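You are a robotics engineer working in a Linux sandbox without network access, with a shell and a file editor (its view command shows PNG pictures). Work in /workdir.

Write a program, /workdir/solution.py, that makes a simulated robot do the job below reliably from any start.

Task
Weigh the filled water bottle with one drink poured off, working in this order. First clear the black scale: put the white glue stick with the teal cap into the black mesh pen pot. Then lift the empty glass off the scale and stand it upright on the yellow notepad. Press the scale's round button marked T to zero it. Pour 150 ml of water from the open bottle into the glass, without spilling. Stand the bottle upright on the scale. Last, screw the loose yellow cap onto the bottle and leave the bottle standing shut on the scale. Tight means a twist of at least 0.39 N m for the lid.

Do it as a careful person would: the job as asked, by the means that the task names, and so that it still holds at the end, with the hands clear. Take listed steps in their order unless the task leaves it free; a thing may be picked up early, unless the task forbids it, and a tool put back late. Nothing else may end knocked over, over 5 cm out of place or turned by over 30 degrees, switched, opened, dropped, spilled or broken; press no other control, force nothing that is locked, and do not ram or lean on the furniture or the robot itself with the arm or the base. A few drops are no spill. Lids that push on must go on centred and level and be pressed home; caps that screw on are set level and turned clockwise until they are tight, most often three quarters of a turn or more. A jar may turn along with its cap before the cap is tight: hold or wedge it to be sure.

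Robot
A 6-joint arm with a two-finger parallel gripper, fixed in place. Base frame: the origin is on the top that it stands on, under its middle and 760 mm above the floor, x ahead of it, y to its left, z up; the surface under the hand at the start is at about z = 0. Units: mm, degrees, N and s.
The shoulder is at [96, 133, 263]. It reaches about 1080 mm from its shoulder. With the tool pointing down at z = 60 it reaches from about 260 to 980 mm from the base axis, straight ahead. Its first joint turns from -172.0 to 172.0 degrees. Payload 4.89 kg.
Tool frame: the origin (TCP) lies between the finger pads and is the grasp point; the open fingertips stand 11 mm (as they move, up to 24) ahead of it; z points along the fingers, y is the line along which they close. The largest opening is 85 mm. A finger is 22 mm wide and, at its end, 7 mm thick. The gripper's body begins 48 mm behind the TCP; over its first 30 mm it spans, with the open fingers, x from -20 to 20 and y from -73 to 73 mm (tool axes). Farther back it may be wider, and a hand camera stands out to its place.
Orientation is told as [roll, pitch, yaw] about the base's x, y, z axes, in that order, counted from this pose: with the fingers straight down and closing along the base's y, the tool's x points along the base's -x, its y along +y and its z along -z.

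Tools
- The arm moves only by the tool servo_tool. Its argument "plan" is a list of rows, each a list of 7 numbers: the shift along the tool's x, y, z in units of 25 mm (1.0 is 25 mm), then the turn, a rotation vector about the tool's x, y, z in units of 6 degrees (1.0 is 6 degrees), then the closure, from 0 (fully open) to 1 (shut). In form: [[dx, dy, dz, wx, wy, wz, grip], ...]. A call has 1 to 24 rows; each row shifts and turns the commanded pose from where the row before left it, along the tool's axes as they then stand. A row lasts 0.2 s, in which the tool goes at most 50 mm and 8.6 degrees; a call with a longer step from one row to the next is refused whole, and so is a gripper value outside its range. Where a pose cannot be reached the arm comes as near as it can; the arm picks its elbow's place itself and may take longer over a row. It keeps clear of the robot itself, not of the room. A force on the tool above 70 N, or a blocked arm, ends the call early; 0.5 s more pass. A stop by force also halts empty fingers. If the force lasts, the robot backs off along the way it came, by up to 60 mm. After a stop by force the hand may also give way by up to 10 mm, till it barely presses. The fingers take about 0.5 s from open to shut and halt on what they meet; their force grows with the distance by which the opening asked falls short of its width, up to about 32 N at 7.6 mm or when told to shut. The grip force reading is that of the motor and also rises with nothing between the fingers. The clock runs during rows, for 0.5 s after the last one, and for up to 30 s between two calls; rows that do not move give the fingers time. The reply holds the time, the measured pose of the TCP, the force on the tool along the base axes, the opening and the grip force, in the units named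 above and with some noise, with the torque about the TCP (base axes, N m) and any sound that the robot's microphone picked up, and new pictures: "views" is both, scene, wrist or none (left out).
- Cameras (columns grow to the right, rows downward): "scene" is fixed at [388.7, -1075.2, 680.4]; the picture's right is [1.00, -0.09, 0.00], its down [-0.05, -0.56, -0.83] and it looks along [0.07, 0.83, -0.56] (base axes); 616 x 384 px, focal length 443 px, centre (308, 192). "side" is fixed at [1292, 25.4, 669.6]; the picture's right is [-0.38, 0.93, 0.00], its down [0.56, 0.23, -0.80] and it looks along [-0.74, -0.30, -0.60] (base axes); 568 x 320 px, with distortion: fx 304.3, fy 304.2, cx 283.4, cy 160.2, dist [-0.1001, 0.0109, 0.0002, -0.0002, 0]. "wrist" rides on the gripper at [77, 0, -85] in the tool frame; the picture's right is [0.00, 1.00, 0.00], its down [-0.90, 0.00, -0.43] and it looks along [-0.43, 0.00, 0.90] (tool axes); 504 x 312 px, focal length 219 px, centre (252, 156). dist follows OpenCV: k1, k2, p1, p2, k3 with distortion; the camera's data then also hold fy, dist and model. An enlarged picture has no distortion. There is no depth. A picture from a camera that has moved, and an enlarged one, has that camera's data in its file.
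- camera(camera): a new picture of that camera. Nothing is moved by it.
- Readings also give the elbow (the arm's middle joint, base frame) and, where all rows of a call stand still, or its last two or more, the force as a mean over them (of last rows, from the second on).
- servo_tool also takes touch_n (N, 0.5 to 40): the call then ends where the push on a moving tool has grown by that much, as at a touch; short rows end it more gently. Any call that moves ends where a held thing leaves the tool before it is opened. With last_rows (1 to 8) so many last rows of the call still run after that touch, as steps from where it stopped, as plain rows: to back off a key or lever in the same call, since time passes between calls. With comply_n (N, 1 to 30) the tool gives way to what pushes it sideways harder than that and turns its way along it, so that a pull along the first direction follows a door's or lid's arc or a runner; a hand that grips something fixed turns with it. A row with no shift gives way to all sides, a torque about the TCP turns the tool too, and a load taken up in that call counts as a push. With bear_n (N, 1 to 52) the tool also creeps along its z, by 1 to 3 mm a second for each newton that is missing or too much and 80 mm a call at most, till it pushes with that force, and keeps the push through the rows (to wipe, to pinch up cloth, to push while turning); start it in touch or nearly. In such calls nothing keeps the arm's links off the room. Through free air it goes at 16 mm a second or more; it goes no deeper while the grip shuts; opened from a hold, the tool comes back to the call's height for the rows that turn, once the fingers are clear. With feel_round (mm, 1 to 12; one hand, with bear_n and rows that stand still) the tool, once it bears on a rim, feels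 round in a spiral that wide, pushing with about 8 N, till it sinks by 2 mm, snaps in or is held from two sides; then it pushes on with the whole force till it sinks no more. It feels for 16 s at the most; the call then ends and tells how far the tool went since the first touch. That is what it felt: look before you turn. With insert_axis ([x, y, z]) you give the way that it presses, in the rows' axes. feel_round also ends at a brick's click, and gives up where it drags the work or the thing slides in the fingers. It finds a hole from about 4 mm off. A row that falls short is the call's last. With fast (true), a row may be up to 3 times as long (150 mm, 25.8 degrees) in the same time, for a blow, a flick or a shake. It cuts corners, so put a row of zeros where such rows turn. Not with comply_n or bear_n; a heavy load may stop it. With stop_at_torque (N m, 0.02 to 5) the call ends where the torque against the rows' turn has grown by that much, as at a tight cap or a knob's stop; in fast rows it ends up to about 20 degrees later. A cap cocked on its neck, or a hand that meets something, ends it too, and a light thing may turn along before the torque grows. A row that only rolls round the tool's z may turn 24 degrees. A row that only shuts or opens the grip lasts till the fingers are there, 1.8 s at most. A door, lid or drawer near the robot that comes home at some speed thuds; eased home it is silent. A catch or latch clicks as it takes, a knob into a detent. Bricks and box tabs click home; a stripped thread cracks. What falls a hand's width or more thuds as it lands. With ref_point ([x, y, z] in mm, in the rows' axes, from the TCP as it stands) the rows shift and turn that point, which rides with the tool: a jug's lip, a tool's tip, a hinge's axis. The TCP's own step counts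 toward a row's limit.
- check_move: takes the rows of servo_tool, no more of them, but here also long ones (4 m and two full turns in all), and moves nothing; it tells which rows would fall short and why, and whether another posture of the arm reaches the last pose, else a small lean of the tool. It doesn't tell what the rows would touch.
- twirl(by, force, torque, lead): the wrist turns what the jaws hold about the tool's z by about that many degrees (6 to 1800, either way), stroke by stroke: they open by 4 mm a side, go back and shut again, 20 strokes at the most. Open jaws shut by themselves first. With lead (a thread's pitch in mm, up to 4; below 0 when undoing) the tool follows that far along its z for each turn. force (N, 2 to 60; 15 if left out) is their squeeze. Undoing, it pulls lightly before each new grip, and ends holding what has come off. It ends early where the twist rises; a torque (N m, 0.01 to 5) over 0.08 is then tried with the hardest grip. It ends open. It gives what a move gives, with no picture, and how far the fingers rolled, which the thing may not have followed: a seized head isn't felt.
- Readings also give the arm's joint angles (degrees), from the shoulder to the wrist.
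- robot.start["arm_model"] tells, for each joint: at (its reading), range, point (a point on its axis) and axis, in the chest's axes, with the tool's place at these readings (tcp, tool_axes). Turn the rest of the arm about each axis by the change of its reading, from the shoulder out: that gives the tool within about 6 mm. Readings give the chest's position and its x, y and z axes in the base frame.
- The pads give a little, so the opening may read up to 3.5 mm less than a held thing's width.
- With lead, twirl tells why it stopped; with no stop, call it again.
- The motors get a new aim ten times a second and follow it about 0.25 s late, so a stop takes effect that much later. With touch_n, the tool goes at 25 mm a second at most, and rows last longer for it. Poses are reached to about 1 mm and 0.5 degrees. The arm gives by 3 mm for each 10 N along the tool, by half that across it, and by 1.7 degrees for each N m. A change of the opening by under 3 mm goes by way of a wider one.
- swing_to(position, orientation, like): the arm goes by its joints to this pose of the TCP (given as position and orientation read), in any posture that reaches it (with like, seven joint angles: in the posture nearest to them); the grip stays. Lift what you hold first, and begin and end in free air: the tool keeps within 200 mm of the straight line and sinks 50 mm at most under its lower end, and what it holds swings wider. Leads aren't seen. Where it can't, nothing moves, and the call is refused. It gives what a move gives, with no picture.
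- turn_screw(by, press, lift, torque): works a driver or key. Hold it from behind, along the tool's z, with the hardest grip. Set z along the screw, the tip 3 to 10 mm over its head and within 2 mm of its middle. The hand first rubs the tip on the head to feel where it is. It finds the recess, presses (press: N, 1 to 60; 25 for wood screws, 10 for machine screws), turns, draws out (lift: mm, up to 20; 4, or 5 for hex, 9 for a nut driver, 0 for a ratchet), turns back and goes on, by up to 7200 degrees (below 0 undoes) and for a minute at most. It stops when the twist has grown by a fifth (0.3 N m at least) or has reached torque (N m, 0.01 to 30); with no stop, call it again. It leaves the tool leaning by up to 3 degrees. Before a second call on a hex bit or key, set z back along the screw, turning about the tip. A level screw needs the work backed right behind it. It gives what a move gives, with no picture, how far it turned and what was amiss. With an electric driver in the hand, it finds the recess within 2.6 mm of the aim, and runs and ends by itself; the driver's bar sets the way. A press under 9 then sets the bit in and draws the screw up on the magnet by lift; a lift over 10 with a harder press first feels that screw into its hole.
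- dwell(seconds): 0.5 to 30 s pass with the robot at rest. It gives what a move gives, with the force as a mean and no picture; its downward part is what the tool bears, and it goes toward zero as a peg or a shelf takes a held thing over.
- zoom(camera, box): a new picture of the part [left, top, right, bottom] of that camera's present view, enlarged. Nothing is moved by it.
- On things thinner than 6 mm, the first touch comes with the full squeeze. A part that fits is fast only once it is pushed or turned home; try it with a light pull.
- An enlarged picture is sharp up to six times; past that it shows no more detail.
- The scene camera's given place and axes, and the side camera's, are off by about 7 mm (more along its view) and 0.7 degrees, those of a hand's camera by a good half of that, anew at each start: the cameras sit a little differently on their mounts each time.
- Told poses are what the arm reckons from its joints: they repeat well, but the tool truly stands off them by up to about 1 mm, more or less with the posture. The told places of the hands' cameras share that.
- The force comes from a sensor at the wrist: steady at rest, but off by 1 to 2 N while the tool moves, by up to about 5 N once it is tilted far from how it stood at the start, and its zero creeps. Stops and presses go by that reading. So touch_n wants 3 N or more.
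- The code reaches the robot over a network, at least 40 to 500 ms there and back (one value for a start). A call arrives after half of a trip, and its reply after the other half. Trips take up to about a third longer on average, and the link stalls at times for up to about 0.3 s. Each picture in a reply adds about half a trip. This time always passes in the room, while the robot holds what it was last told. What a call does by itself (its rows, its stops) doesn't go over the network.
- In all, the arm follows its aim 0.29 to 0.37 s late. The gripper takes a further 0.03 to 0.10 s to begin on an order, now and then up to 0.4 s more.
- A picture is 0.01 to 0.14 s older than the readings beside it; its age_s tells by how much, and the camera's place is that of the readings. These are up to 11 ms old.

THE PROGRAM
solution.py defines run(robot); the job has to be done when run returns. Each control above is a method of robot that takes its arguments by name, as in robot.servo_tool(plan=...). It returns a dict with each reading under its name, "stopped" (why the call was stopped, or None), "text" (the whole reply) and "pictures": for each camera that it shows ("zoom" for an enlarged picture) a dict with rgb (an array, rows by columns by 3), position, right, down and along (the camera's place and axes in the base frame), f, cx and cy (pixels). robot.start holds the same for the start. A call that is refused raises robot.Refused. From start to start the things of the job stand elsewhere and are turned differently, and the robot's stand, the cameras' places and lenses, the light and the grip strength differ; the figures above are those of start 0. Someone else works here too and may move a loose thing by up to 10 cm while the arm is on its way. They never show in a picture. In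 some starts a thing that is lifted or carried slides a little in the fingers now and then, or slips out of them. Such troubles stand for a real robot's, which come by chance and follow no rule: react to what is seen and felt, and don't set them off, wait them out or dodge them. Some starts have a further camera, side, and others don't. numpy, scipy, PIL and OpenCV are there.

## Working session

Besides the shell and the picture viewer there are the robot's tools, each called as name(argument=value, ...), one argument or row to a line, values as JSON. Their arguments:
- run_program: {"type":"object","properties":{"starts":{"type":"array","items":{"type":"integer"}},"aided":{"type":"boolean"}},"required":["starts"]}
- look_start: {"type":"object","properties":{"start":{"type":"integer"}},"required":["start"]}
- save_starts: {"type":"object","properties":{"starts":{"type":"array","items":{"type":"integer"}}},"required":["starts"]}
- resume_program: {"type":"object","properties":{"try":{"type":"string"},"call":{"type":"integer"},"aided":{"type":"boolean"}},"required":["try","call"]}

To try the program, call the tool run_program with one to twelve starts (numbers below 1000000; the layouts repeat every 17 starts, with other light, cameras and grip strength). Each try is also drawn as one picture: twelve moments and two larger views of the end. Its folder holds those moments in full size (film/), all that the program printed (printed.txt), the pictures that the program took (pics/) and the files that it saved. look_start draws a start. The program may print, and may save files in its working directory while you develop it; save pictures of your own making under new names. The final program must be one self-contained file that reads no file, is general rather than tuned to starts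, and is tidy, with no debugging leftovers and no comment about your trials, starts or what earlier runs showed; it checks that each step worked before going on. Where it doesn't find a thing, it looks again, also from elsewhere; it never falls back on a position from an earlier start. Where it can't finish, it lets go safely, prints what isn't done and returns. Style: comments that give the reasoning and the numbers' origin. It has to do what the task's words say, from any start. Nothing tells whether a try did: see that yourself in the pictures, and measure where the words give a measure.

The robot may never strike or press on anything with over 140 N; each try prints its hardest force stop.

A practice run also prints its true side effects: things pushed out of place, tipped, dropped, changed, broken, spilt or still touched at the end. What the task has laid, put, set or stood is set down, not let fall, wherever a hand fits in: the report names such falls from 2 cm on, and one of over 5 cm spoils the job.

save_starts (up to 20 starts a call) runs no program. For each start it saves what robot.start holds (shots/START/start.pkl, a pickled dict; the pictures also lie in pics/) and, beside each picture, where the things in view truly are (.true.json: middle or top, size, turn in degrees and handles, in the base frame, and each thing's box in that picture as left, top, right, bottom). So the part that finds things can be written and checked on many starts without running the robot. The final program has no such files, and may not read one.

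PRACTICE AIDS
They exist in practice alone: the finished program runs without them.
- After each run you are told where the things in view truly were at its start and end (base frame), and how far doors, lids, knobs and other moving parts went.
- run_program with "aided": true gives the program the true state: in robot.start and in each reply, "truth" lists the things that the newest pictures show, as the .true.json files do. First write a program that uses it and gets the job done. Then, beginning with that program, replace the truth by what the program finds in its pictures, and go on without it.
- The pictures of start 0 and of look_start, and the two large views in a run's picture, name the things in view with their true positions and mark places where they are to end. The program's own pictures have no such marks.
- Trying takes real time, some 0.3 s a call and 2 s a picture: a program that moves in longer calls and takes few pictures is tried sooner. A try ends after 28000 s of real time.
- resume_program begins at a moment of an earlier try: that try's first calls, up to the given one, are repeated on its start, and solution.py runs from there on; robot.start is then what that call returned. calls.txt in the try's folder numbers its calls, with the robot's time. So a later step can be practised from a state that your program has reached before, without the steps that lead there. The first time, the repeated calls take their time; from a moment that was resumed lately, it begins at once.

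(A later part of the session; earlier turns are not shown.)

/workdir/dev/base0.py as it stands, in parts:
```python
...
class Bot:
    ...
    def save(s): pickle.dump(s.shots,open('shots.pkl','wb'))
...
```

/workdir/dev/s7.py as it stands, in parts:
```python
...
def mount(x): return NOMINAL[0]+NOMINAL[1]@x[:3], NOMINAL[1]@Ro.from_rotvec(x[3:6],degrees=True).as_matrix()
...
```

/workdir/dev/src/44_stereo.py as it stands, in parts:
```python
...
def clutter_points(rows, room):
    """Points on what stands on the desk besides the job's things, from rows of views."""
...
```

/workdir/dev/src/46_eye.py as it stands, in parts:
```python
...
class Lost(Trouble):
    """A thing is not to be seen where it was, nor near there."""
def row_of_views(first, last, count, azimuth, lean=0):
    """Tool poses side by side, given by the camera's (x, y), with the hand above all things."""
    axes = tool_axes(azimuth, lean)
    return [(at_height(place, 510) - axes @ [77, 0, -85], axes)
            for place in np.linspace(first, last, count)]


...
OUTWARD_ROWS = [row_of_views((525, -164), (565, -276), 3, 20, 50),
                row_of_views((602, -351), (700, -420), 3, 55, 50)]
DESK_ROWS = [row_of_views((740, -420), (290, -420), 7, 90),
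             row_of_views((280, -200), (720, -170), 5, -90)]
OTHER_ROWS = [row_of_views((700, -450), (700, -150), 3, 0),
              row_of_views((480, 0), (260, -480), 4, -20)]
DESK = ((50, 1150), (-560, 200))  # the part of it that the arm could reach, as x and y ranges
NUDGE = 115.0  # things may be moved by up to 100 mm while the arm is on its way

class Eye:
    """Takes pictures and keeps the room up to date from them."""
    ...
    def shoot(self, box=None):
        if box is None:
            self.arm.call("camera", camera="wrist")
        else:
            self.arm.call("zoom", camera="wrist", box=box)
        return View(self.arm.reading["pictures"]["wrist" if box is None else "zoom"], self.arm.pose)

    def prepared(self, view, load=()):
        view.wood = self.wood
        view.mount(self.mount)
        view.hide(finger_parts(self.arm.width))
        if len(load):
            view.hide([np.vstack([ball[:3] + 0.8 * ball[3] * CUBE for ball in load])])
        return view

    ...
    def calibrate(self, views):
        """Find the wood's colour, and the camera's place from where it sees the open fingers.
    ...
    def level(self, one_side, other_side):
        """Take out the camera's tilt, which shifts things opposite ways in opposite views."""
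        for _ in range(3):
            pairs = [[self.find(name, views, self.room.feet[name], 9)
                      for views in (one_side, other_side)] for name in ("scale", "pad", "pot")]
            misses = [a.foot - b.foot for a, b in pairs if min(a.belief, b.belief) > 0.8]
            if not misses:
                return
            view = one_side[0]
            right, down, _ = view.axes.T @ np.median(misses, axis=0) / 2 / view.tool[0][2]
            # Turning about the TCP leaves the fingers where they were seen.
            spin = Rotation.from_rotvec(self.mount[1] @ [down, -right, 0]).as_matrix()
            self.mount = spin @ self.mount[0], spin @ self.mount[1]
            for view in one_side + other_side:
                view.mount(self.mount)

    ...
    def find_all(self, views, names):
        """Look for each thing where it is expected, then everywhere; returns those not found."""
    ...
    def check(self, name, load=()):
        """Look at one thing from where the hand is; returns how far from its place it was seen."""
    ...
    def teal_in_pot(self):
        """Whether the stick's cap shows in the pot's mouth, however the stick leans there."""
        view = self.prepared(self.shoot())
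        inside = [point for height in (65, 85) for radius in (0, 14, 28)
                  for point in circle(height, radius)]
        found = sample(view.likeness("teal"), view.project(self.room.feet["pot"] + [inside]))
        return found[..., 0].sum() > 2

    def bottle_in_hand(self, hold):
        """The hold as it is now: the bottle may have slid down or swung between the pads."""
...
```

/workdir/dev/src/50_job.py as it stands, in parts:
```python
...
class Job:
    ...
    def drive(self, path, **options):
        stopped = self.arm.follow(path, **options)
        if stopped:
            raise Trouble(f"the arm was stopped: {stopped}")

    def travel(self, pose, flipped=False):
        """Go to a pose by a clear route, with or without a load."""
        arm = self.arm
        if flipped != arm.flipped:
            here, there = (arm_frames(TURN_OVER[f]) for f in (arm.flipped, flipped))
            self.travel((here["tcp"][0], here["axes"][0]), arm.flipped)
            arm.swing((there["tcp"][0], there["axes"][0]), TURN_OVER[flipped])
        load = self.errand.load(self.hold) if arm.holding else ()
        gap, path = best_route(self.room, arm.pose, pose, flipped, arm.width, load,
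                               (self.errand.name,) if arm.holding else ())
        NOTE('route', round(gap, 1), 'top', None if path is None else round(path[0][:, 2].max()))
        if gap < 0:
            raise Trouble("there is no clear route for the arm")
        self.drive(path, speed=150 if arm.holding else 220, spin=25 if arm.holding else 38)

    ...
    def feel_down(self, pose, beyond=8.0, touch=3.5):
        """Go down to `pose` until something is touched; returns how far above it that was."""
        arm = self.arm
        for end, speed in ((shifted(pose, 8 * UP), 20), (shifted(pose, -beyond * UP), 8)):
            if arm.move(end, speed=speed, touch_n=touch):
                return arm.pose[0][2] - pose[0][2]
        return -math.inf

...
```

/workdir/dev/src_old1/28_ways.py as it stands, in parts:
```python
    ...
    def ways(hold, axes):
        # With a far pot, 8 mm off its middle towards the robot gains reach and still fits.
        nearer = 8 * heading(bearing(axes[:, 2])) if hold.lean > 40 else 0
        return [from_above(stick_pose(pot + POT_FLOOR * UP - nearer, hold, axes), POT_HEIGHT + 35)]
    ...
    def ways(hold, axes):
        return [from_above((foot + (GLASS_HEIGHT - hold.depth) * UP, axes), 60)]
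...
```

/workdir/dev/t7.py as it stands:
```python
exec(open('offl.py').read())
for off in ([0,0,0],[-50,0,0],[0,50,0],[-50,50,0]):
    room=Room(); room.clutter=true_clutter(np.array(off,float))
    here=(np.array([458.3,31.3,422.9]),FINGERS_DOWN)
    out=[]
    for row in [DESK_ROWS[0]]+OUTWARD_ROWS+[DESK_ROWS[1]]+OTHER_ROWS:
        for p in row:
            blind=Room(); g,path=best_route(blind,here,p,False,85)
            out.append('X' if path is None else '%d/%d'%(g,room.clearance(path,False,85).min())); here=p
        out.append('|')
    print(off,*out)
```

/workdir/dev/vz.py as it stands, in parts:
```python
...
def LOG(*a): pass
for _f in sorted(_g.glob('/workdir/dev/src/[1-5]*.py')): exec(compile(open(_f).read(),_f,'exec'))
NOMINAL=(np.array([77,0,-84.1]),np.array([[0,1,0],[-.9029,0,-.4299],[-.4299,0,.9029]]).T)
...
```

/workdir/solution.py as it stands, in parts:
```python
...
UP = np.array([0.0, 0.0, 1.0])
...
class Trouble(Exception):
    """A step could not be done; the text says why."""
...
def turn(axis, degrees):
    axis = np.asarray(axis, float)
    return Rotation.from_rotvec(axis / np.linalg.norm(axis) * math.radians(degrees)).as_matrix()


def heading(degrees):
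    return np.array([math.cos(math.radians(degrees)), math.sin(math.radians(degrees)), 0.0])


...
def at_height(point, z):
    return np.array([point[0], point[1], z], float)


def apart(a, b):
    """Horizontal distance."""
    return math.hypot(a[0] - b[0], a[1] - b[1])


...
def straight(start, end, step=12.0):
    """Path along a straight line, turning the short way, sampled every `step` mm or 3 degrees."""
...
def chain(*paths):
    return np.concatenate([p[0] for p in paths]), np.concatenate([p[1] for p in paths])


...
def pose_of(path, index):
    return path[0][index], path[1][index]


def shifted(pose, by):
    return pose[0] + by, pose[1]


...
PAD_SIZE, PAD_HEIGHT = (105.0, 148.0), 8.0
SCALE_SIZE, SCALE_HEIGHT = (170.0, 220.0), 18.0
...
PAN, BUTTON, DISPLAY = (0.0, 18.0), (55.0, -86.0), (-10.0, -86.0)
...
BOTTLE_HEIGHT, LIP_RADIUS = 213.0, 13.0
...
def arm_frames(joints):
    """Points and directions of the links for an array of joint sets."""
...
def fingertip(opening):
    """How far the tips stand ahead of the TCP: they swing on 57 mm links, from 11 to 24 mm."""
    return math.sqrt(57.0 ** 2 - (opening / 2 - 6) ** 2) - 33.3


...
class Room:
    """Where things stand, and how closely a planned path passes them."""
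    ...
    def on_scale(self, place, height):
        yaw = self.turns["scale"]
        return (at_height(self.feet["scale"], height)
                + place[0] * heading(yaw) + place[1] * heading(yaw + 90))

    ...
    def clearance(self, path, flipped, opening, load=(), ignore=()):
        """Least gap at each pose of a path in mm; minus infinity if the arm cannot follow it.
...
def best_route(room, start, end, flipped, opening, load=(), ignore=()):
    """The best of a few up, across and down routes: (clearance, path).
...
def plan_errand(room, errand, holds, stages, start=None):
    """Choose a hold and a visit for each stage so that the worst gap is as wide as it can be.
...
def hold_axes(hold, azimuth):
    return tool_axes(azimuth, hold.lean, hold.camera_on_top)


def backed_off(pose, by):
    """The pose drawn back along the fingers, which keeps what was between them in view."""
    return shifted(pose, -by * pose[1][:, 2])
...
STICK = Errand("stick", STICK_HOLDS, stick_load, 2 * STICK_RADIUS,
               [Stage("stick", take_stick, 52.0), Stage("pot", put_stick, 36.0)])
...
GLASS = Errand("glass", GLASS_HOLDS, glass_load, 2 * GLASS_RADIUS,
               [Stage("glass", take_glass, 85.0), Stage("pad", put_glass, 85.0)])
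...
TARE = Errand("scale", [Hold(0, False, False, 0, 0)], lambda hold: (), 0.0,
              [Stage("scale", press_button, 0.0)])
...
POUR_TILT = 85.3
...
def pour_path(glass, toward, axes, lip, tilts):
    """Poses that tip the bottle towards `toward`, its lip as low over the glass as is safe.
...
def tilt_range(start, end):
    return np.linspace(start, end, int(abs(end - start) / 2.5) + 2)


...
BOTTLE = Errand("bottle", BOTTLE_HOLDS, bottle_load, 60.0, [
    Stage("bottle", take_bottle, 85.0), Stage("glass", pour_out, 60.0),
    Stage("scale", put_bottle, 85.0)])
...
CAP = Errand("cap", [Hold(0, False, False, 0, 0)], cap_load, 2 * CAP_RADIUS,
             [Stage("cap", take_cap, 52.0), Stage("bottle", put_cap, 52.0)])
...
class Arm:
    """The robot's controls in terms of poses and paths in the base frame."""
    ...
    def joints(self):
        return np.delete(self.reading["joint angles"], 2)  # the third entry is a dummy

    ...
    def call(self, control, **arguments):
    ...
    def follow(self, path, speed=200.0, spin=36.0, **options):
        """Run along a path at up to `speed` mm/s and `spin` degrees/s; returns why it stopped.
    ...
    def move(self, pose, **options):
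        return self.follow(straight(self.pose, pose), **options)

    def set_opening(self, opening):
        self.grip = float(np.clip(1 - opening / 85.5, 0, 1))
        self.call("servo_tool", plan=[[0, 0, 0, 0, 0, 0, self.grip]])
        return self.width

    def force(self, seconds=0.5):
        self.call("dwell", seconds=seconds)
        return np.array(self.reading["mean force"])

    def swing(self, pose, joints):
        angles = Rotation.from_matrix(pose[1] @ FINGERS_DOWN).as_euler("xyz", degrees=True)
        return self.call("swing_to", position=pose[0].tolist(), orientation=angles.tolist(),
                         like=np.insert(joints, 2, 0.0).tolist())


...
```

```bash
cd /workdir/dev; python3 - <<'EOF'
def sub(f, a, b, n=1):
    s=open(f).read(); assert s.count(a)>=1,(f,a); open(f,'w').write(s.replace(a,b,n))
sub('src/46_eye.py',"row_of_views((280, -200), (720, -170), 5, -90)]","row_of_views((390, -200), (720, -170), 4, -90)]")
sub('src/46_eye.py',"""OTHER_ROWS = [row_of_views((700, -450), (700, -150), 3, 0),
              row_of_views((480, 0), (260, -480), 4, -20)]""","""OTHER_ROWS = [row_of_views((670, -150), (600, -430), 3, 0),
              row_of_views((160, -500), (440, -120), 4, -20)]""")
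EOF
python3 t7.py
cat > src/50_porter.py <<'EOF'
# --------------------------------------------------------------------------
# Getting about, taking things up and setting them down
# --------------------------------------------------------------------------

# Joint sets between which the wrist is flipped: high over the desk, with the hand level.
TURN_OVER = {False: np.array([-60.0, -5, 100, 0, 25, 0]),
             True: np.array([-60.0, -5, 100, 0, -25, 0])}
# How far before the grasp the last look is taken: the fingertips are then just clear of the thing.
LAST_LOOK = {"stick": 40.0, "glass": 35.0, "bottle": 55.0, "cap": 35.0}


def short_of_end(path, margin):
    """A path that ends in a straight line, without its last `margin` mm."""
    far = np.linalg.norm(path[0] - path[0][-1], axis=1)
    last = int(np.argmax(far <= margin))
    end = path[0][-1] + (path[0][last - 1] - path[0][-1]) * margin / far[last - 1]
    return chain((path[0][:last], path[1][:last]), ([end], [path[1][-1]]))


class Porter:
    """Moves the hand through the room, looking before each stop and feeling for each touch."""

    def __init__(self, robot):
        self.arm, self.room = Arm(robot), Room()
        self.eye = Eye(self.arm, self.room)
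        self.wanted = list(SHAPES)      # the things that the job has to keep track of
        self.errand = self.hold = None  # what is being carried, and how
        self.visits = []                # the planned stops that are still to come
        self.origin = None              # the visit at which the load was taken up

    @property
    def load(self):
        return self.errand.load(self.hold) if self.arm.holding else ()

    # ---- getting about ----

    def drive(self, path, **options):
        """Go straight to the start of a path and along it."""
        stopped = self.arm.follow(chain(straight(self.arm.pose, pose_of(path, 0)), path), **options)
        if stopped:
            raise Trouble(f"the arm was stopped: {stopped}")

    def travel(self, pose, flipped=False):
        """Go to a pose by a clear route, with or without a load."""
        arm = self.arm
        if flipped != arm.flipped:
            here, there = (arm_frames(TURN_OVER[f]) for f in (arm.flipped, flipped))
            self.travel((here["tcp"][0], here["axes"][0]), arm.flipped)
            arm.swing((there["tcp"][0], there["axes"][0]), TURN_OVER[flipped])
        hand = (flipped, arm.width, self.load, (self.errand.name,) if arm.holding else ())
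        gap, path = best_route(self.room, arm.pose, pose, *hand)
        # From a place that is already tight, any route will do that gets no tighter.
        if path is None or gap < min(0, self.room.clearance(arm.pose, *hand)[0] - 2):
            raise Trouble("there is no clear route for the arm")
        self.drive(path, speed=150 if arm.holding else 220, spin=25 if arm.holding else 38)

    def feel_down(self, pose, beyond=8.0, touch=3.5):
        """Go down to `pose` until something is touched; returns how far above it that was.

        The arm stops a third of a second late, so the last 8 mm are taken slowly.
        """
        arm = self.arm
        for height, speed in ((8, 20), (-beyond, 8)):
            if arm.move(shifted(pose, height * UP), speed=speed, touch_n=touch):
                return arm.pose[0][2] - pose[0][2]
        return -math.inf

    # ---- looking round ----

    def views_along(self, row):
        views = []
        for pose in row:
            self.travel(pose)
            views.append(self.eye.shoot())
        return views

    def look_round(self):
        """Find all wanted things afresh. The first time also learns the camera and the clutter."""
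        eye, room = self.eye, self.room
        self.arm.set_opening(85.5)
        fresh = room.clutter is None
        rows = [self.views_along(row)
                for row in DESK_ROWS[:1] + (OUTWARD_ROWS if fresh else []) + DESK_ROWS[1:]]
        if eye.wood is None:
            eye.calibrate(rows[0])
        rows = [[eye.prepared(view) for view in row] for row in rows]
        if fresh:
            eye.find_all(rows[0] + rows[-1], LANDMARKS)
            eye.level(rows[0], rows[-1])
        missing = eye.find_all(rows[0] + rows[-1], self.wanted)
        if missing:
            views = [eye.prepared(view) for row in OTHER_ROWS for view in self.views_along(row)]
            missing = eye.find_all(views, missing)
        if missing:
            raise Lost(f"not to be found: {', '.join(missing)}")
        if fresh:
            room.clutter = cKDTree(clutter_points(
                [[eye.prepared(view) for view in row] for row in rows], room))

    def moved(self, name):
        """Look at a thing from here and note its place; returns how far that changed."""
        # The glass in the hand hides little, the other loads all that lies behind them.
        return self.eye.check(name, () if self.errand is GLASS else self.load)

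    # ---- errands ----

    def aimed(self, stage, key):
        """The visit known by `key`, aimed at where its target was last seen."""
        return next(visit for visit in stage.ways(self.room, self.hold, np.ravel(key)[0])
                    if visit.key == key)

    def arrive(self, stage, look=True):
        """Go to where a stage begins and look at its target; returns the visit to be made."""
        errand, arm = self.errand, self.arm
        for _ in range(4):
            if not self.visits:
                self.hold, self.visits = plan_errand(
                    self.room, errand, [self.hold] if arm.holding else errand.holds,
                    errand.stages[errand.stages.index(stage):], arm.pose if arm.holding else None)
            if not arm.holding:
                arm.set_opening(stage.opening)
            self.travel(pose_of(self.visits[0].inward, 0), self.hold.flipped)
            if not look or self.moved(stage.target) < 12:
                return self.aimed(stage, self.visits.pop(0).key)
            self.visits = []  # it has been moved, so another side may now be the clear one
        raise Lost(f"the {stage.target} does not stay where it is seen")

    def begin(self, errand):
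        self.errand, self.visits = errand, []
        return self.arrive(errand.stages[0])

    def take(self, errand):
        arm, name = self.arm, errand.name
        visit = self.begin(errand)
        self.drive(short_of_end(visit.inward, LAST_LOOK[name]), speed=100)
        if self.moved(name) > 8:
            raise Lost(f"the {name} was moved while the hand came near")
        visit = self.aimed(errand.stages[0], visit.key)
        arm.move(pose_of(short_of_end(visit.inward, LAST_LOOK[name] - 3), -1), speed=25)
        if arm.move(pose_of(visit.inward, -1), speed=25, touch_n=5):
            raise Trouble(f"the fingers met something on their way to the {name}")
        if abs(arm.set_opening(0) - errand.width) > 4:
            raise Trouble(f"the fingers did not close on the {name}")
        arm.holding, self.origin = True, visit
        self.drive(visit.outward, speed=50)

    def let_go(self, opening):
        self.arm.holding = False
        self.arm.set_opening(opening)

    def set_down(self, stage, visit, slack):
        """Lower the load until it rests, let go and leave. It may hang `slack` mm lower by now."""
        self.drive(short_of_end(visit.inward, slack + 8), speed=80)
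        height = self.feel_down(pose_of(visit.inward, -1))
        if not -8 < height < slack:
            self.drive(straight(self.arm.pose, pose_of(short_of_end(visit.inward, slack + 8), -1)))
            raise Trouble(f"the {self.errand.name} did not come to rest on the {stage.target}")
        self.let_go(stage.opening)
        self.drive((visit.outward[0] + max(height, 0) * UP, visit.outward[1]), speed=60)

    def free_hand(self):
        """After trouble: stand any load where it came from, open the fingers and back off."""
        arm = self.arm
        if self.errand is None:
            return
        if arm.holding:
            try:
                self.travel(pose_of(self.origin.outward, -1), arm.flipped)
                self.feel_down(pose_of(self.origin.outward, 0), beyond=25)
            except Dropped:
                pass
        self.let_go(self.errand.stages[0].opening)
        path = straight(arm.pose, backed_off(arm.pose, 90))
        gaps = self.room.clearance(path, arm.flipped, arm.width, (), (self.errand.name,))
        if gaps.min() > min(0, gaps[0] - 2):
            arm.follow(path, speed=60)
        self.errand = None


EOF
git -C /workdir status >/dev/null 2>&1; rm src/50_job.py
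cat > src/60_job.py <<'EOF'
# --------------------------------------------------------------------------
# The job
# --------------------------------------------------------------------------

ATTEMPTS = 4
CAP_TOP = BOTTLE_HEIGHT + 3.4  # over the bottle's foot, once the cap is screwed down
PRESSING = 21.0  # the opening at which both fingertips stand on the cap's top


class Job(Porter):
    """The steps. Each can be begun again after trouble, and checks its own result."""

    def __init__(self, robot):
        super().__init__(robot)
        self.poured = self.cap_on = False

    def stow_stick(self):
        self.take(STICK)
        stage = STICK.stages[1]
        self.set_down(stage, self.arrive(stage), 22)
        if not self.eye.teal_in_pot():
            raise Lost("the stick is not to be seen in the pot")
        self.wanted.remove("stick")
        del self.room.feet["stick"]

    def move_glass(self):
        feet = self.room.feet
        if apart(feet["glass"], feet["pad"]) > 15:
            self.take(GLASS)
            stage = GLASS.stages[1]
            self.set_down(stage, self.arrive(stage), 22)
            feet["glass"] = at_height(feet["pad"], PAD_HEIGHT)
            if self.moved("glass") > 15:
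                raise Trouble("the glass does not stand in the middle of the pad")

    def zero_scale(self):
        visit = self.begin(TARE)
        self.drive(short_of_end(visit.inward, 8), speed=100)
        # The button's travel is 2 mm and it clicks at about 3 N; the rest is the arm's give.
        self.arm.move(shifted(pose_of(visit.inward, -1), -7 * UP), speed=8, touch_n=6)
        clicked = "click" in self.arm.reading["text"]
        self.drive(straight(self.arm.pose, pose_of(visit.outward, -1)), speed=80)
        if not clicked:
            raise Trouble("the scale's button did not click")

    def check_hold(self):
        """Allow for the bottle having slid or swung in the fingers."""
        seen = self.eye.bottle_in_hand(self.hold)
        if abs(seen.depth - self.hold.depth) > 4 or abs(seen.lean - self.hold.lean) > 2.5:
            self.hold = seen

    def pour(self):
        if self.poured:
            return
        arm = self.arm
        self.take(BOTTLE)
        self.check_hold()
        visit = self.arrive(BOTTLE.stages[1])
        azimuth, toward = visit.key[0], sum(visit.key)

        def tilt():
            axis = arm.pose[1] @ hold_axes(self.hold, 0).T @ UP
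            return math.degrees(math.atan2(axis @ heading(toward), axis[2]))

        def tip(start, end, spin):
            self.drive(pour_path(self.room.feet["glass"], toward, hold_axes(self.hold, azimuth),
                                 self.hold.depth * UP, tilt_range(start, end)), speed=80, spin=spin)

        self.check_hold()
        try:
            tip(0, 60, 20)
            self.check_hold()
            tip(62, 60, 10)
            arm.force(3)
            tip(60, 70, 20)
            tip(70, POUR_TILT - 1, 3)
            for _ in range(4):
                arm.force(1)
                missing = POUR_TILT - tilt()
                if missing < 0.1:
                    break
                tip(tilt(), tilt() + 0.7 * missing, 2)
            arm.force(8)
            self.poured = True
            tip(tilt(), 60, 20)
            arm.force(3)
        finally:
            tip(max(tilt(), 0), 0, 20)
        self.drive(self.aimed(BOTTLE.stages[1], visit.key).outward, speed=80)

    def stand_bottle(self):
        feet, stage = self.room.feet, BOTTLE.stages[2]
        if not self.arm.holding:
            if apart(feet["bottle"], self.room.on_scale(PAN, 0)) < 30:
                return
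            self.take(BOTTLE)
            self.visits = []
        key = self.arrive(stage, look=False).key  # the bottle hides the scale from the camera
        self.check_hold()
        self.set_down(stage, self.aimed(stage, key), 22)
        feet["bottle"] = self.room.on_scale(PAN, SCALE_HEIGHT)
        if self.moved("bottle") > 30:
            raise Trouble("the bottle does not stand in the middle of the scale")

    def screw_cap(self):
        arm = self.arm
        self.take(CAP)
        visit = self.arrive(CAP.stages[1])
        seat = pose_of(visit.inward, -1)
        self.drive(short_of_end(visit.inward, 20), speed=60)
        still = [0, 0, 0, 0, 0, 0, 1]
        if self.feel_down(seat) > 3:
            arm.call("servo_tool", plan=[still] * 5, bear_n=10, feel_round=4)
        for _ in range(3):
            arm.call("servo_tool", plan=[[0, 0, 0, 0, 0, 1, 1]] * 16, bear_n=10, stop_at_torque=0.3)
        self.let_go(52)
        self.wanted.remove("cap")

    def tighten_cap(self):
        arm = self.arm
        top = at_height(arm.pose[0], SCALE_HEIGHT + CAP_TOP + fingertip(PRESSING))
        for _ in range(3):
            arm.move((top + 10 * UP, arm.pose[1]), speed=50)
            arm.set_opening(PRESSING)
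            arm.move((top + 10 * UP, arm.pose[1] @ turn(UP, min(0, 60 - arm.joints[5]))), spin=40)
            height = self.feel_down((top, arm.pose[1]))
            if abs(height) > 2.5:
                arm.move(shifted(arm.pose, 80 * UP), speed=50)
                raise Trouble("the cap has not gone down the thread")
            still = [0, 0, 0, 0, 0, 0, arm.grip]
            arm.call("servo_tool", plan=[still] * 14, bear_n=52)
            arm.call("servo_tool", plan=[[0, 0, 0.04, 0, 0, 0, arm.grip]] * 4)
            arm.force()
            stopped = arm.call("servo_tool", plan=[[0, 0, 0, 0, 0, 0.4, arm.grip]] * 16,
                               stop_at_torque=0.46)
            top = at_height(arm.pose[0], top[2])
            arm.move(shifted(arm.pose, 20 * UP), speed=50)
            arm.move((top + 80 * UP, arm.pose[1]), speed=50)
            if stopped and "torque" in stopped:
                return
        raise Trouble("the cap did not reach its twist")

    def attempt(self, step):
        """Do a step; after trouble free the hand, look round and begin it again."""
        for attempt in range(ATTEMPTS):
            try:
                if attempt:
                    self.free_hand()
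                if attempt or self.room.clutter is None:
                    self.look_round()
                step()
                return True
            except Trouble as trouble:
                print("Trouble:", trouble)
        return False


def run(robot):
    job = Job(robot)
    steps = [("the glue stick into the pen pot", job.stow_stick),
             ("the glass onto the notepad", job.move_glass),
             ("zeroing the scale", job.zero_scale),
             ("pouring 150 ml", job.pour),
             ("the bottle onto the scale", job.stand_bottle),
             ("screwing the cap on", job.screw_cap),
             ("tightening the cap", job.tighten_cap)]
    while steps and job.attempt(steps[0][1]):
        del steps[0]
    if steps:
        try:
            job.free_hand()
        except Trouble as trouble:
            print("Trouble:", trouble)
        print("Not done:", "; ".join(words for words, _ in steps))
    else:
        print("All done.")
EOF
python3 - <<'EOF'
def sub(f, a, b, n=1):
    s=open(f).read(); assert s.count(a)>=1,(f,a); open(f,'w').write(s.replace(a,b,n))
sub('src/46_eye.py','''for views in (one_side, other_side)] for name in ("scale", "pad", "pot")]''','''for views in (one_side, other_side)]
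                     for name in LANDMARKS if name in self.room.feet]''')
sub('src/46_eye.py','''NUDGE = 115.0''','''LANDMARKS = ("scale", "pad", "pot")  # large and plain enough to be found with a tilted camera
NUDGE = 115.0''')
EOF
cat > hooks.py <<'EOF'


# ======================= development hooks (not part of the final program) =======================
import pickle as _pickle, sys as _sys, time as _time, traceback as _tb
_logf = open('log.txt', 'w')
TRUTH, SHOTS, _count, _JOB = {}, [], [0], [None]
_NAMES = dict(stick='glue stick', pot='empty pen pot', glass='tumbler', pad='small notepad', bottle='water bottle', cap='lid', scale='kitchen scale')
def NOTE(*a):
    print('#', *[np.round(x, 1).tolist() if isinstance(x, np.ndarray) else round(x, 2) if isinstance(x, float) else x for x in a], file=_logf, flush=True)
def _truth(r):
    job = _JOB[0]
    for t in r.get('truth') or []:
        old = TRUTH.get(t['name'])
        held = job is not None and job.arm.holding and _NAMES.get(job.errand.name) == t['name']
        if held:
            NOTE('  held', t['name'], job.arm.pose[1].T @ (np.array(t['centre']) - job.arm.pose[0]), 'tilt', t.get('tilt'))
        elif old and 'centre' in t and (np.abs(np.array(old['centre']) - t['centre']).max() > 2.5 or abs(old.get('tilt', 0) - t.get('tilt', 0)) > 2):
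            NOTE('  moved', t['name'], old['centre'], '->', t['centre'], 'tilt', t.get('tilt'), 'yaw', t.get('yaw'))
        TRUTH[t['name']] = t
_SKIP = ('time_s','position','orientation','ft_force','moment','width','grip_force','joint angles','elbow','chest position','chest axes','mean force',"joints allow a turn about the tool's z of", 'hardest press of base, trunk or arm so far', 'stops so far')
def _log(control, args, r):
    _count[0] += 1
    if control in ('camera', 'zoom'):
        pic = dict(r['pictures'].get('zoom') or r['pictures'][args['camera']]); pic['rgb'] = None
        f, names = _sys._getframe(), []
        while f: names.append(f.f_code.co_name); f = f.f_back
        tag = '.'.join(n for n in names[::-1] if n not in ('<module>', 'run', '_run', 'attempt', 'shoot', 'call', '_log', 'moved', 'w', '<listcomp>', 'main') and (hasattr(Job, n) or hasattr(Eye, n) or n.startswith('dev')))
        _truth(r)
        job = _JOB[0]
        SHOTS.append(dict(call=_count[0], pic=pic, pose=job.arm.pose, exact=True, width=job.arm.width, tag=tag, cam=args['camera'], zoom=control == 'zoom', truth=dict(TRUTH), seen=[t['name'] for t in r.get('truth') or []], mount=job.eye.mount, wood=job.eye.wood, hold=job.hold and tuple(job.hold), holding=job.arm.holding, errand=job.errand and job.errand.name, feet=dict(job.room.feet), turns=dict(job.room.turns)))
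        print(_count[0], 'picture', control, tag, file=_logf, flush=True)
        return
    extra = [l[:170] for l in r['text'].split('\n') if l.split(':')[0] not in _SKIP]
    j = lambda v: ','.join('%g' % x for x in v) if v is not None else ''
    print(_count[0], r.get('time_s'), {'servo_tool': 'sv', 'dwell': 'dw'}.get(control, control), ' '.join('%s=%s' % kv for kv in args.items() if kv[0] not in ('plan', 'position', 'orientation', 'like', 'ref_point', 'insert_axis')), len(args.get('plan', [])) or '', 'p', j(r.get('position')), 'o', j(r.get('orientation')), 'F', j(r.get('mean force', r.get('ft_force'))), 'M', j(r.get('moment')), 'w', r.get('width'), r.get('grip_force'), *(['|'] + extra if extra else []), file=_logf, flush=True)
    _truth(r)
class _Spy:
    def __init__(self, robot): self.robot, self.start, self.Refused = robot, robot.start, robot.Refused
    def __getattr__(self, control):
        def w(**args):
            r = getattr(self.robot, control)(**args)
            if _count[0] < 3: NOTE('keys', control, list(r))
            _log(control, args, r)
            return r
        return w
def _true_foot(name):
    t = TRUTH.get(_NAMES[name])
    if name == 'scale' and 'kitchen scale pan' in TRUTH: return np.array(TRUTH['kitchen scale pan']['top']) - [0, 18, 18]
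    if not t: return None
    foot = at_height(t['centre'], t['foot_top_z'][0])
    return foot - 10.5 * heading(t['yaw'] + 90) if name == 'pad' else foot
def _after(owner, name, report):
    inner = owner[name] if isinstance(owner, dict) else getattr(owner, name)
    def w(*a, **k):
        out = inner(*a, **k); report(out, *a, **k); return out
    owner.__setitem__(name, w) if isinstance(owner, dict) else setattr(owner, name, w)
def _noted(out, eye, name, seen):
    true = _true_foot(name)
    NOTE('saw', name, seen.foot, 'belief', float(seen.belief), *([] if true is None else ['err', seen.foot - true]))
_after(Eye, 'note', _noted)
_after(Eye, 'find', lambda out, eye, name, views, around=None, reach=0: out.belief < 1 and NOTE('weak', name, len(views), out.foot, float(out.belief)))
_after(Eye, 'bottle_in_hand', lambda out, *a: NOTE('in hand', float(out.depth), float(out.lean)))
_after(Eye, 'teal_in_pot', lambda out, *a: NOTE('teal', out))
_after(Eye, 'level', lambda out, eye, *a: NOTE('mount', eye.mount[0], Rotation.from_matrix(eye.mount[1]).as_euler('xyz', degrees=True)))
_after(Porter, 'feel_down', lambda out, *a, **k: NOTE('touch', float(out)))
_after(globals(), 'plan_errand', lambda out, room, errand, *a: NOTE('plan', errand.name, tuple(out[0])[:4], [v.key for v in out[1]]))
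_after(globals(), 'clutter_points', lambda out, *a: (NOTE('clutter', len(out)), np.save('clutter.npy', out)))
def _attempt(self, step, inner=Job.attempt):
    NOTE('STEP', step.__name__, 'cpu', _time.process_time()); return inner(self, step)
Job.attempt = _attempt
def _trouble(self, *a): Exception.__init__(self, *a); NOTE('TROUBLE', type(self).__name__, *a)
Trouble.__init__ = _trouble
def _init(self, robot, inner=Job.__init__):
    _JOB[0] = None; inner(self, robot); _JOB[0] = self
Job.__init__ = _init
def dev_end(spy):
    spy.dwell(seconds=3)
    ref = spy.camera(camera='scene')['pictures']['scene']
    d = _JOB[0].room.on_scale(DISPLAY, 18) - ref['position']; z = d @ ref['along']
    c = np.array([ref['cx'] + ref['f'] * (d @ ref['right']) / z, ref['cy'] + ref['f'] * (d @ ref['down']) / z])
    spy.zoom(camera='scene', box=[float(v) for v in (c[0] - 40, c[1] - 25, c[0] + 40, c[1] + 25)])
    NOTE('END', {k: (TRUTH[v].get('centre'), TRUTH[v].get('tilt')) for k, v in _NAMES.items() if v in TRUTH})
_run = run
def run(robot):
    spy = _Spy(robot); _truth(robot.start)
    try:
        _run(spy)
        dev_end(spy)
    except Exception:
        NOTE('CRASH', _tb.format_exc()); raise
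    finally:
        _pickle.dump(SHOTS, open('shots.pkl', 'wb'))
EOF
cat > build.sh <<'EOF'
#!/bin/bash
# usage: build.sh dev|final [extra hook files]
cd /workdir/dev
if [ "$1" = final ]; then cat src/*.py > ../solution.py
else shift; cat src/*.py hooks.py "$@" > ../solution.py; fi
python3 -m py_compile ../solution.py && wc -l ../solution.py; rm -rf ../__pycache__
EOF
sed -i 's#src/\[1-5\]\*.py#src/*.py#' vz.py; ./build.sh dev
```

```text
[0, 0, 0] 12/12 35/133 35/122 35/95 35/91 35/71 35/44 | 35/37 35/37 35/72 | 35/94 35/121 35/161 | 34/34 34/34 35/85 35/124 | 35/124 35/120 35/116 | 35/53 35/53 35/47 35/42 |
[-50, 0, 0] 12/12 35/133 35/122 35/95 35/91 35/71 35/44 | 35/37 35/37 35/72 | 35/94 35/121 35/161 | 34/34 34/34 35/85 35/124 | 35/99 35/99 35/116 | 35/53 35/53 35/47 35/42 |
[0, 50, 0] 12/12 35/133 35/122 35/95 35/91 35/71 35/44 | 35/37 35/37 35/72 | 35/94 35/121 35/161 | 34/34 34/34 35/85 35/124 | 35/124 35/120 35/116 | 35/53 35/53 35/47 35/42 |
[-50, 50, 0] 12/12 35/133 35/122 35/95 35/91 35/71 35/44 | 35/37 35/37 35/72 | 35/94 35/121 35/161 | 34/34 34/34 35/85 35/124 | 35/124 35/120 35/116 | 35/53 35/53 35/47 35/42 |
1686 ../solution.py
```

run_program(
  starts=[9,10],
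  aided=true,
)

```text
start 9: the program ran to its end; ended at 558 s after 282 calls; force stops 0; side effects: none; picture: runs/014_start9/film.png
truly, at the start (base frame, mm): glue stick middle [646.0, -350.0, 67.0], turned 53.0 degrees; empty pen pot middle [1051.0, -310.0, 49.0], turned 160.0 degrees; tumbler middle [562.0, -259.0, 64.0], turned -137.0 degrees; small notepad middle [825.0, -85.0, 4.0], turned 3.0 degrees; kitchen scale tare button middle [655.0, -401.0, 19.0], slid to -0.0 (shut 0.0, open 2.0); water bottle middle [437.0, -253.0, 107.0], turned -139.0 degrees; kitchen scale pan top [600.0, -297.0, 18.0], turned 0.0 degrees; thank you stamp middle [415.0, -70.0, 35.0], turned -27.0 degrees; well done stamp middle [410.0, -140.0, 35.0], turned 14.0 degrees; purple flower stamp middle [371.0, 42.0, 26.0], turned 75.0 degrees; blue moon stamp middle [319.0, 58.0, 26.0], turned 50.0 degrees; blank sheet middle [625.0, -35.0, 0.0], its own corners [[520.0, -183.0, 0.0], [730.0, -184.0, 0.0], [730.0, 113.0, 0.0], [520.0, 113.0, 0.0]], 100% lying open; lid of the green ink pad middle [300.0, -115.0, 10.0], turned -3.0 degrees; stamp tray middle [320.0, 50.0, 9.0], turned 0.0 degrees; green ink pad middle [298.0, -115.0, 6.0], turned -3.0 degrees; orange sun stamp middle [267.0, 42.0, 26.0], turned 25.0 degrees
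truly, at the end (base frame, mm): glue stick middle [1044.0, -308.0, 53.0], turned -60.0 degrees; empty pen pot middle [1051.0, -310.0, 49.0], turned 160.0 degrees; tumbler middle [827.0, -96.0, 54.0], turned -37.0 degrees; small notepad middle [825.0, -85.0, 4.0], turned 3.0 degrees; kitchen scale tare button middle [655.0, -401.0, 19.0], slid to -0.0 (shut 0.0, open 2.0); water bottle middle [613.0, -303.0, 125.0], turned 37.0 degrees; kitchen scale pan top [600.0, -297.0, 18.0], turned 0.0 degrees; lid middle [613.0, -303.0, 228.0], turned 148.0 degrees; kitchen scale middle [600.0, -315.0, 9.0], turned 0.0 degrees; blank sheet middle [625.0, -35.0, 0.0], its own corners [[520.0, -183.0, 0.0], [730.0, -184.0, 0.0], [730.0, 113.0, 0.0], [520.0, 113.0, 0.0]], 100% lying open; sticky notes middle [950.0, -135.0, 5.0], turned -17.0 degrees; well done stamp middle [410.0, -140.0, 35.0], turned 14.0 degrees
truly, parts that move: kitchen scale tare button slides from 0 (shut) to 2 (open) mm: -0 at the start, -0 to 1.5 on the way, -0 at the end; spray bottle trigger turns from 0 (shut) to 20 (open) degrees: -0 at the start, -0 to -0 on the way, -0 at the end; desk lamp switch slides from 0 (shut) to 2 (open) mm: -0 at the start, -0 to -0 on the way, -0 at the end
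Trouble: the cap did not reach its twist
Trouble: the cap has not gone down the thread
Trouble: the cap has not gone down the thread
Trouble: the cap has not gone down the thread
Not done: tightening the cap

start 10: the program ran to its end; ended at 542 s after 257 calls; force stops 0; side effects: none; picture: runs/014_start10/film.png
truly, at the start (base frame, mm): glue stick middle [596.0, -241.0, 67.0], turned -121.0 degrees; empty pen pot middle [747.0, -290.0, 49.0], turned 90.0 degrees; tumbler middle [552.0, -358.0, 64.0], turned 107.0 degrees; small notepad middle [825.0, -85.0, 4.0], turned 3.0 degrees; kitchen scale tare button middle [655.0, -401.0, 19.0], slid to -0.0 (shut 0.0, open 2.0); water bottle middle [316.0, -243.0, 107.0], turned 49.0 degrees; kitchen scale pan top [600.0, -297.0, 18.0], turned 0.0 degrees
truly, at the end (base frame, mm): glue stick middle [746.0, -289.0, 53.0], turned -110.0 degrees; empty pen pot middle [747.0, -290.0, 49.0], turned 90.0 degrees; tumbler middle [827.0, -96.0, 54.0], turned 154.0 degrees; small notepad middle [825.0, -85.0, 4.0], turned 3.0 degrees; kitchen scale tare button middle [655.0, -401.0, 19.0], slid to -0.0 (shut 0.0, open 2.0); water bottle middle [623.0, -314.0, 125.0], turned -43.0 degrees; kitchen scale pan top [600.0, -297.0, 18.0], turned 0.0 degrees; lid middle [623.0, -314.0, 228.0], turned 163.0 degrees; kitchen scale middle [600.0, -315.0, 9.0], turned 0.0 degrees; well done stamp middle [410.0, -140.0, 35.0], turned 14.0 degrees; blank sheet middle [625.0, -35.0, 0.0], its own corners [[520.0, -183.0, 0.0], [730.0, -184.0, 0.0], [730.0, 113.0, 0.0], [520.0, 113.0, 0.0]], 100% lying open; thank you stamp middle [415.0, -70.0, 35.0], turned -27.0 degrees
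truly, parts that move: kitchen scale tare button slides from 0 (shut) to 2 (open) mm: -0 at the start, -0 to 1.4 on the way, -0 at the end; spray bottle trigger turns from 0 (shut) to 20 (open) degrees: -0 at the start, -0 to -0 on the way, -0 at the end; desk lamp switch slides from 0 (shut) to 2 (open) mm: -0 at the start, -0 to -0 on the way, -0 at the end
Trouble: the scale's button did not click
Trouble: the scale's button did not click
All done.
```

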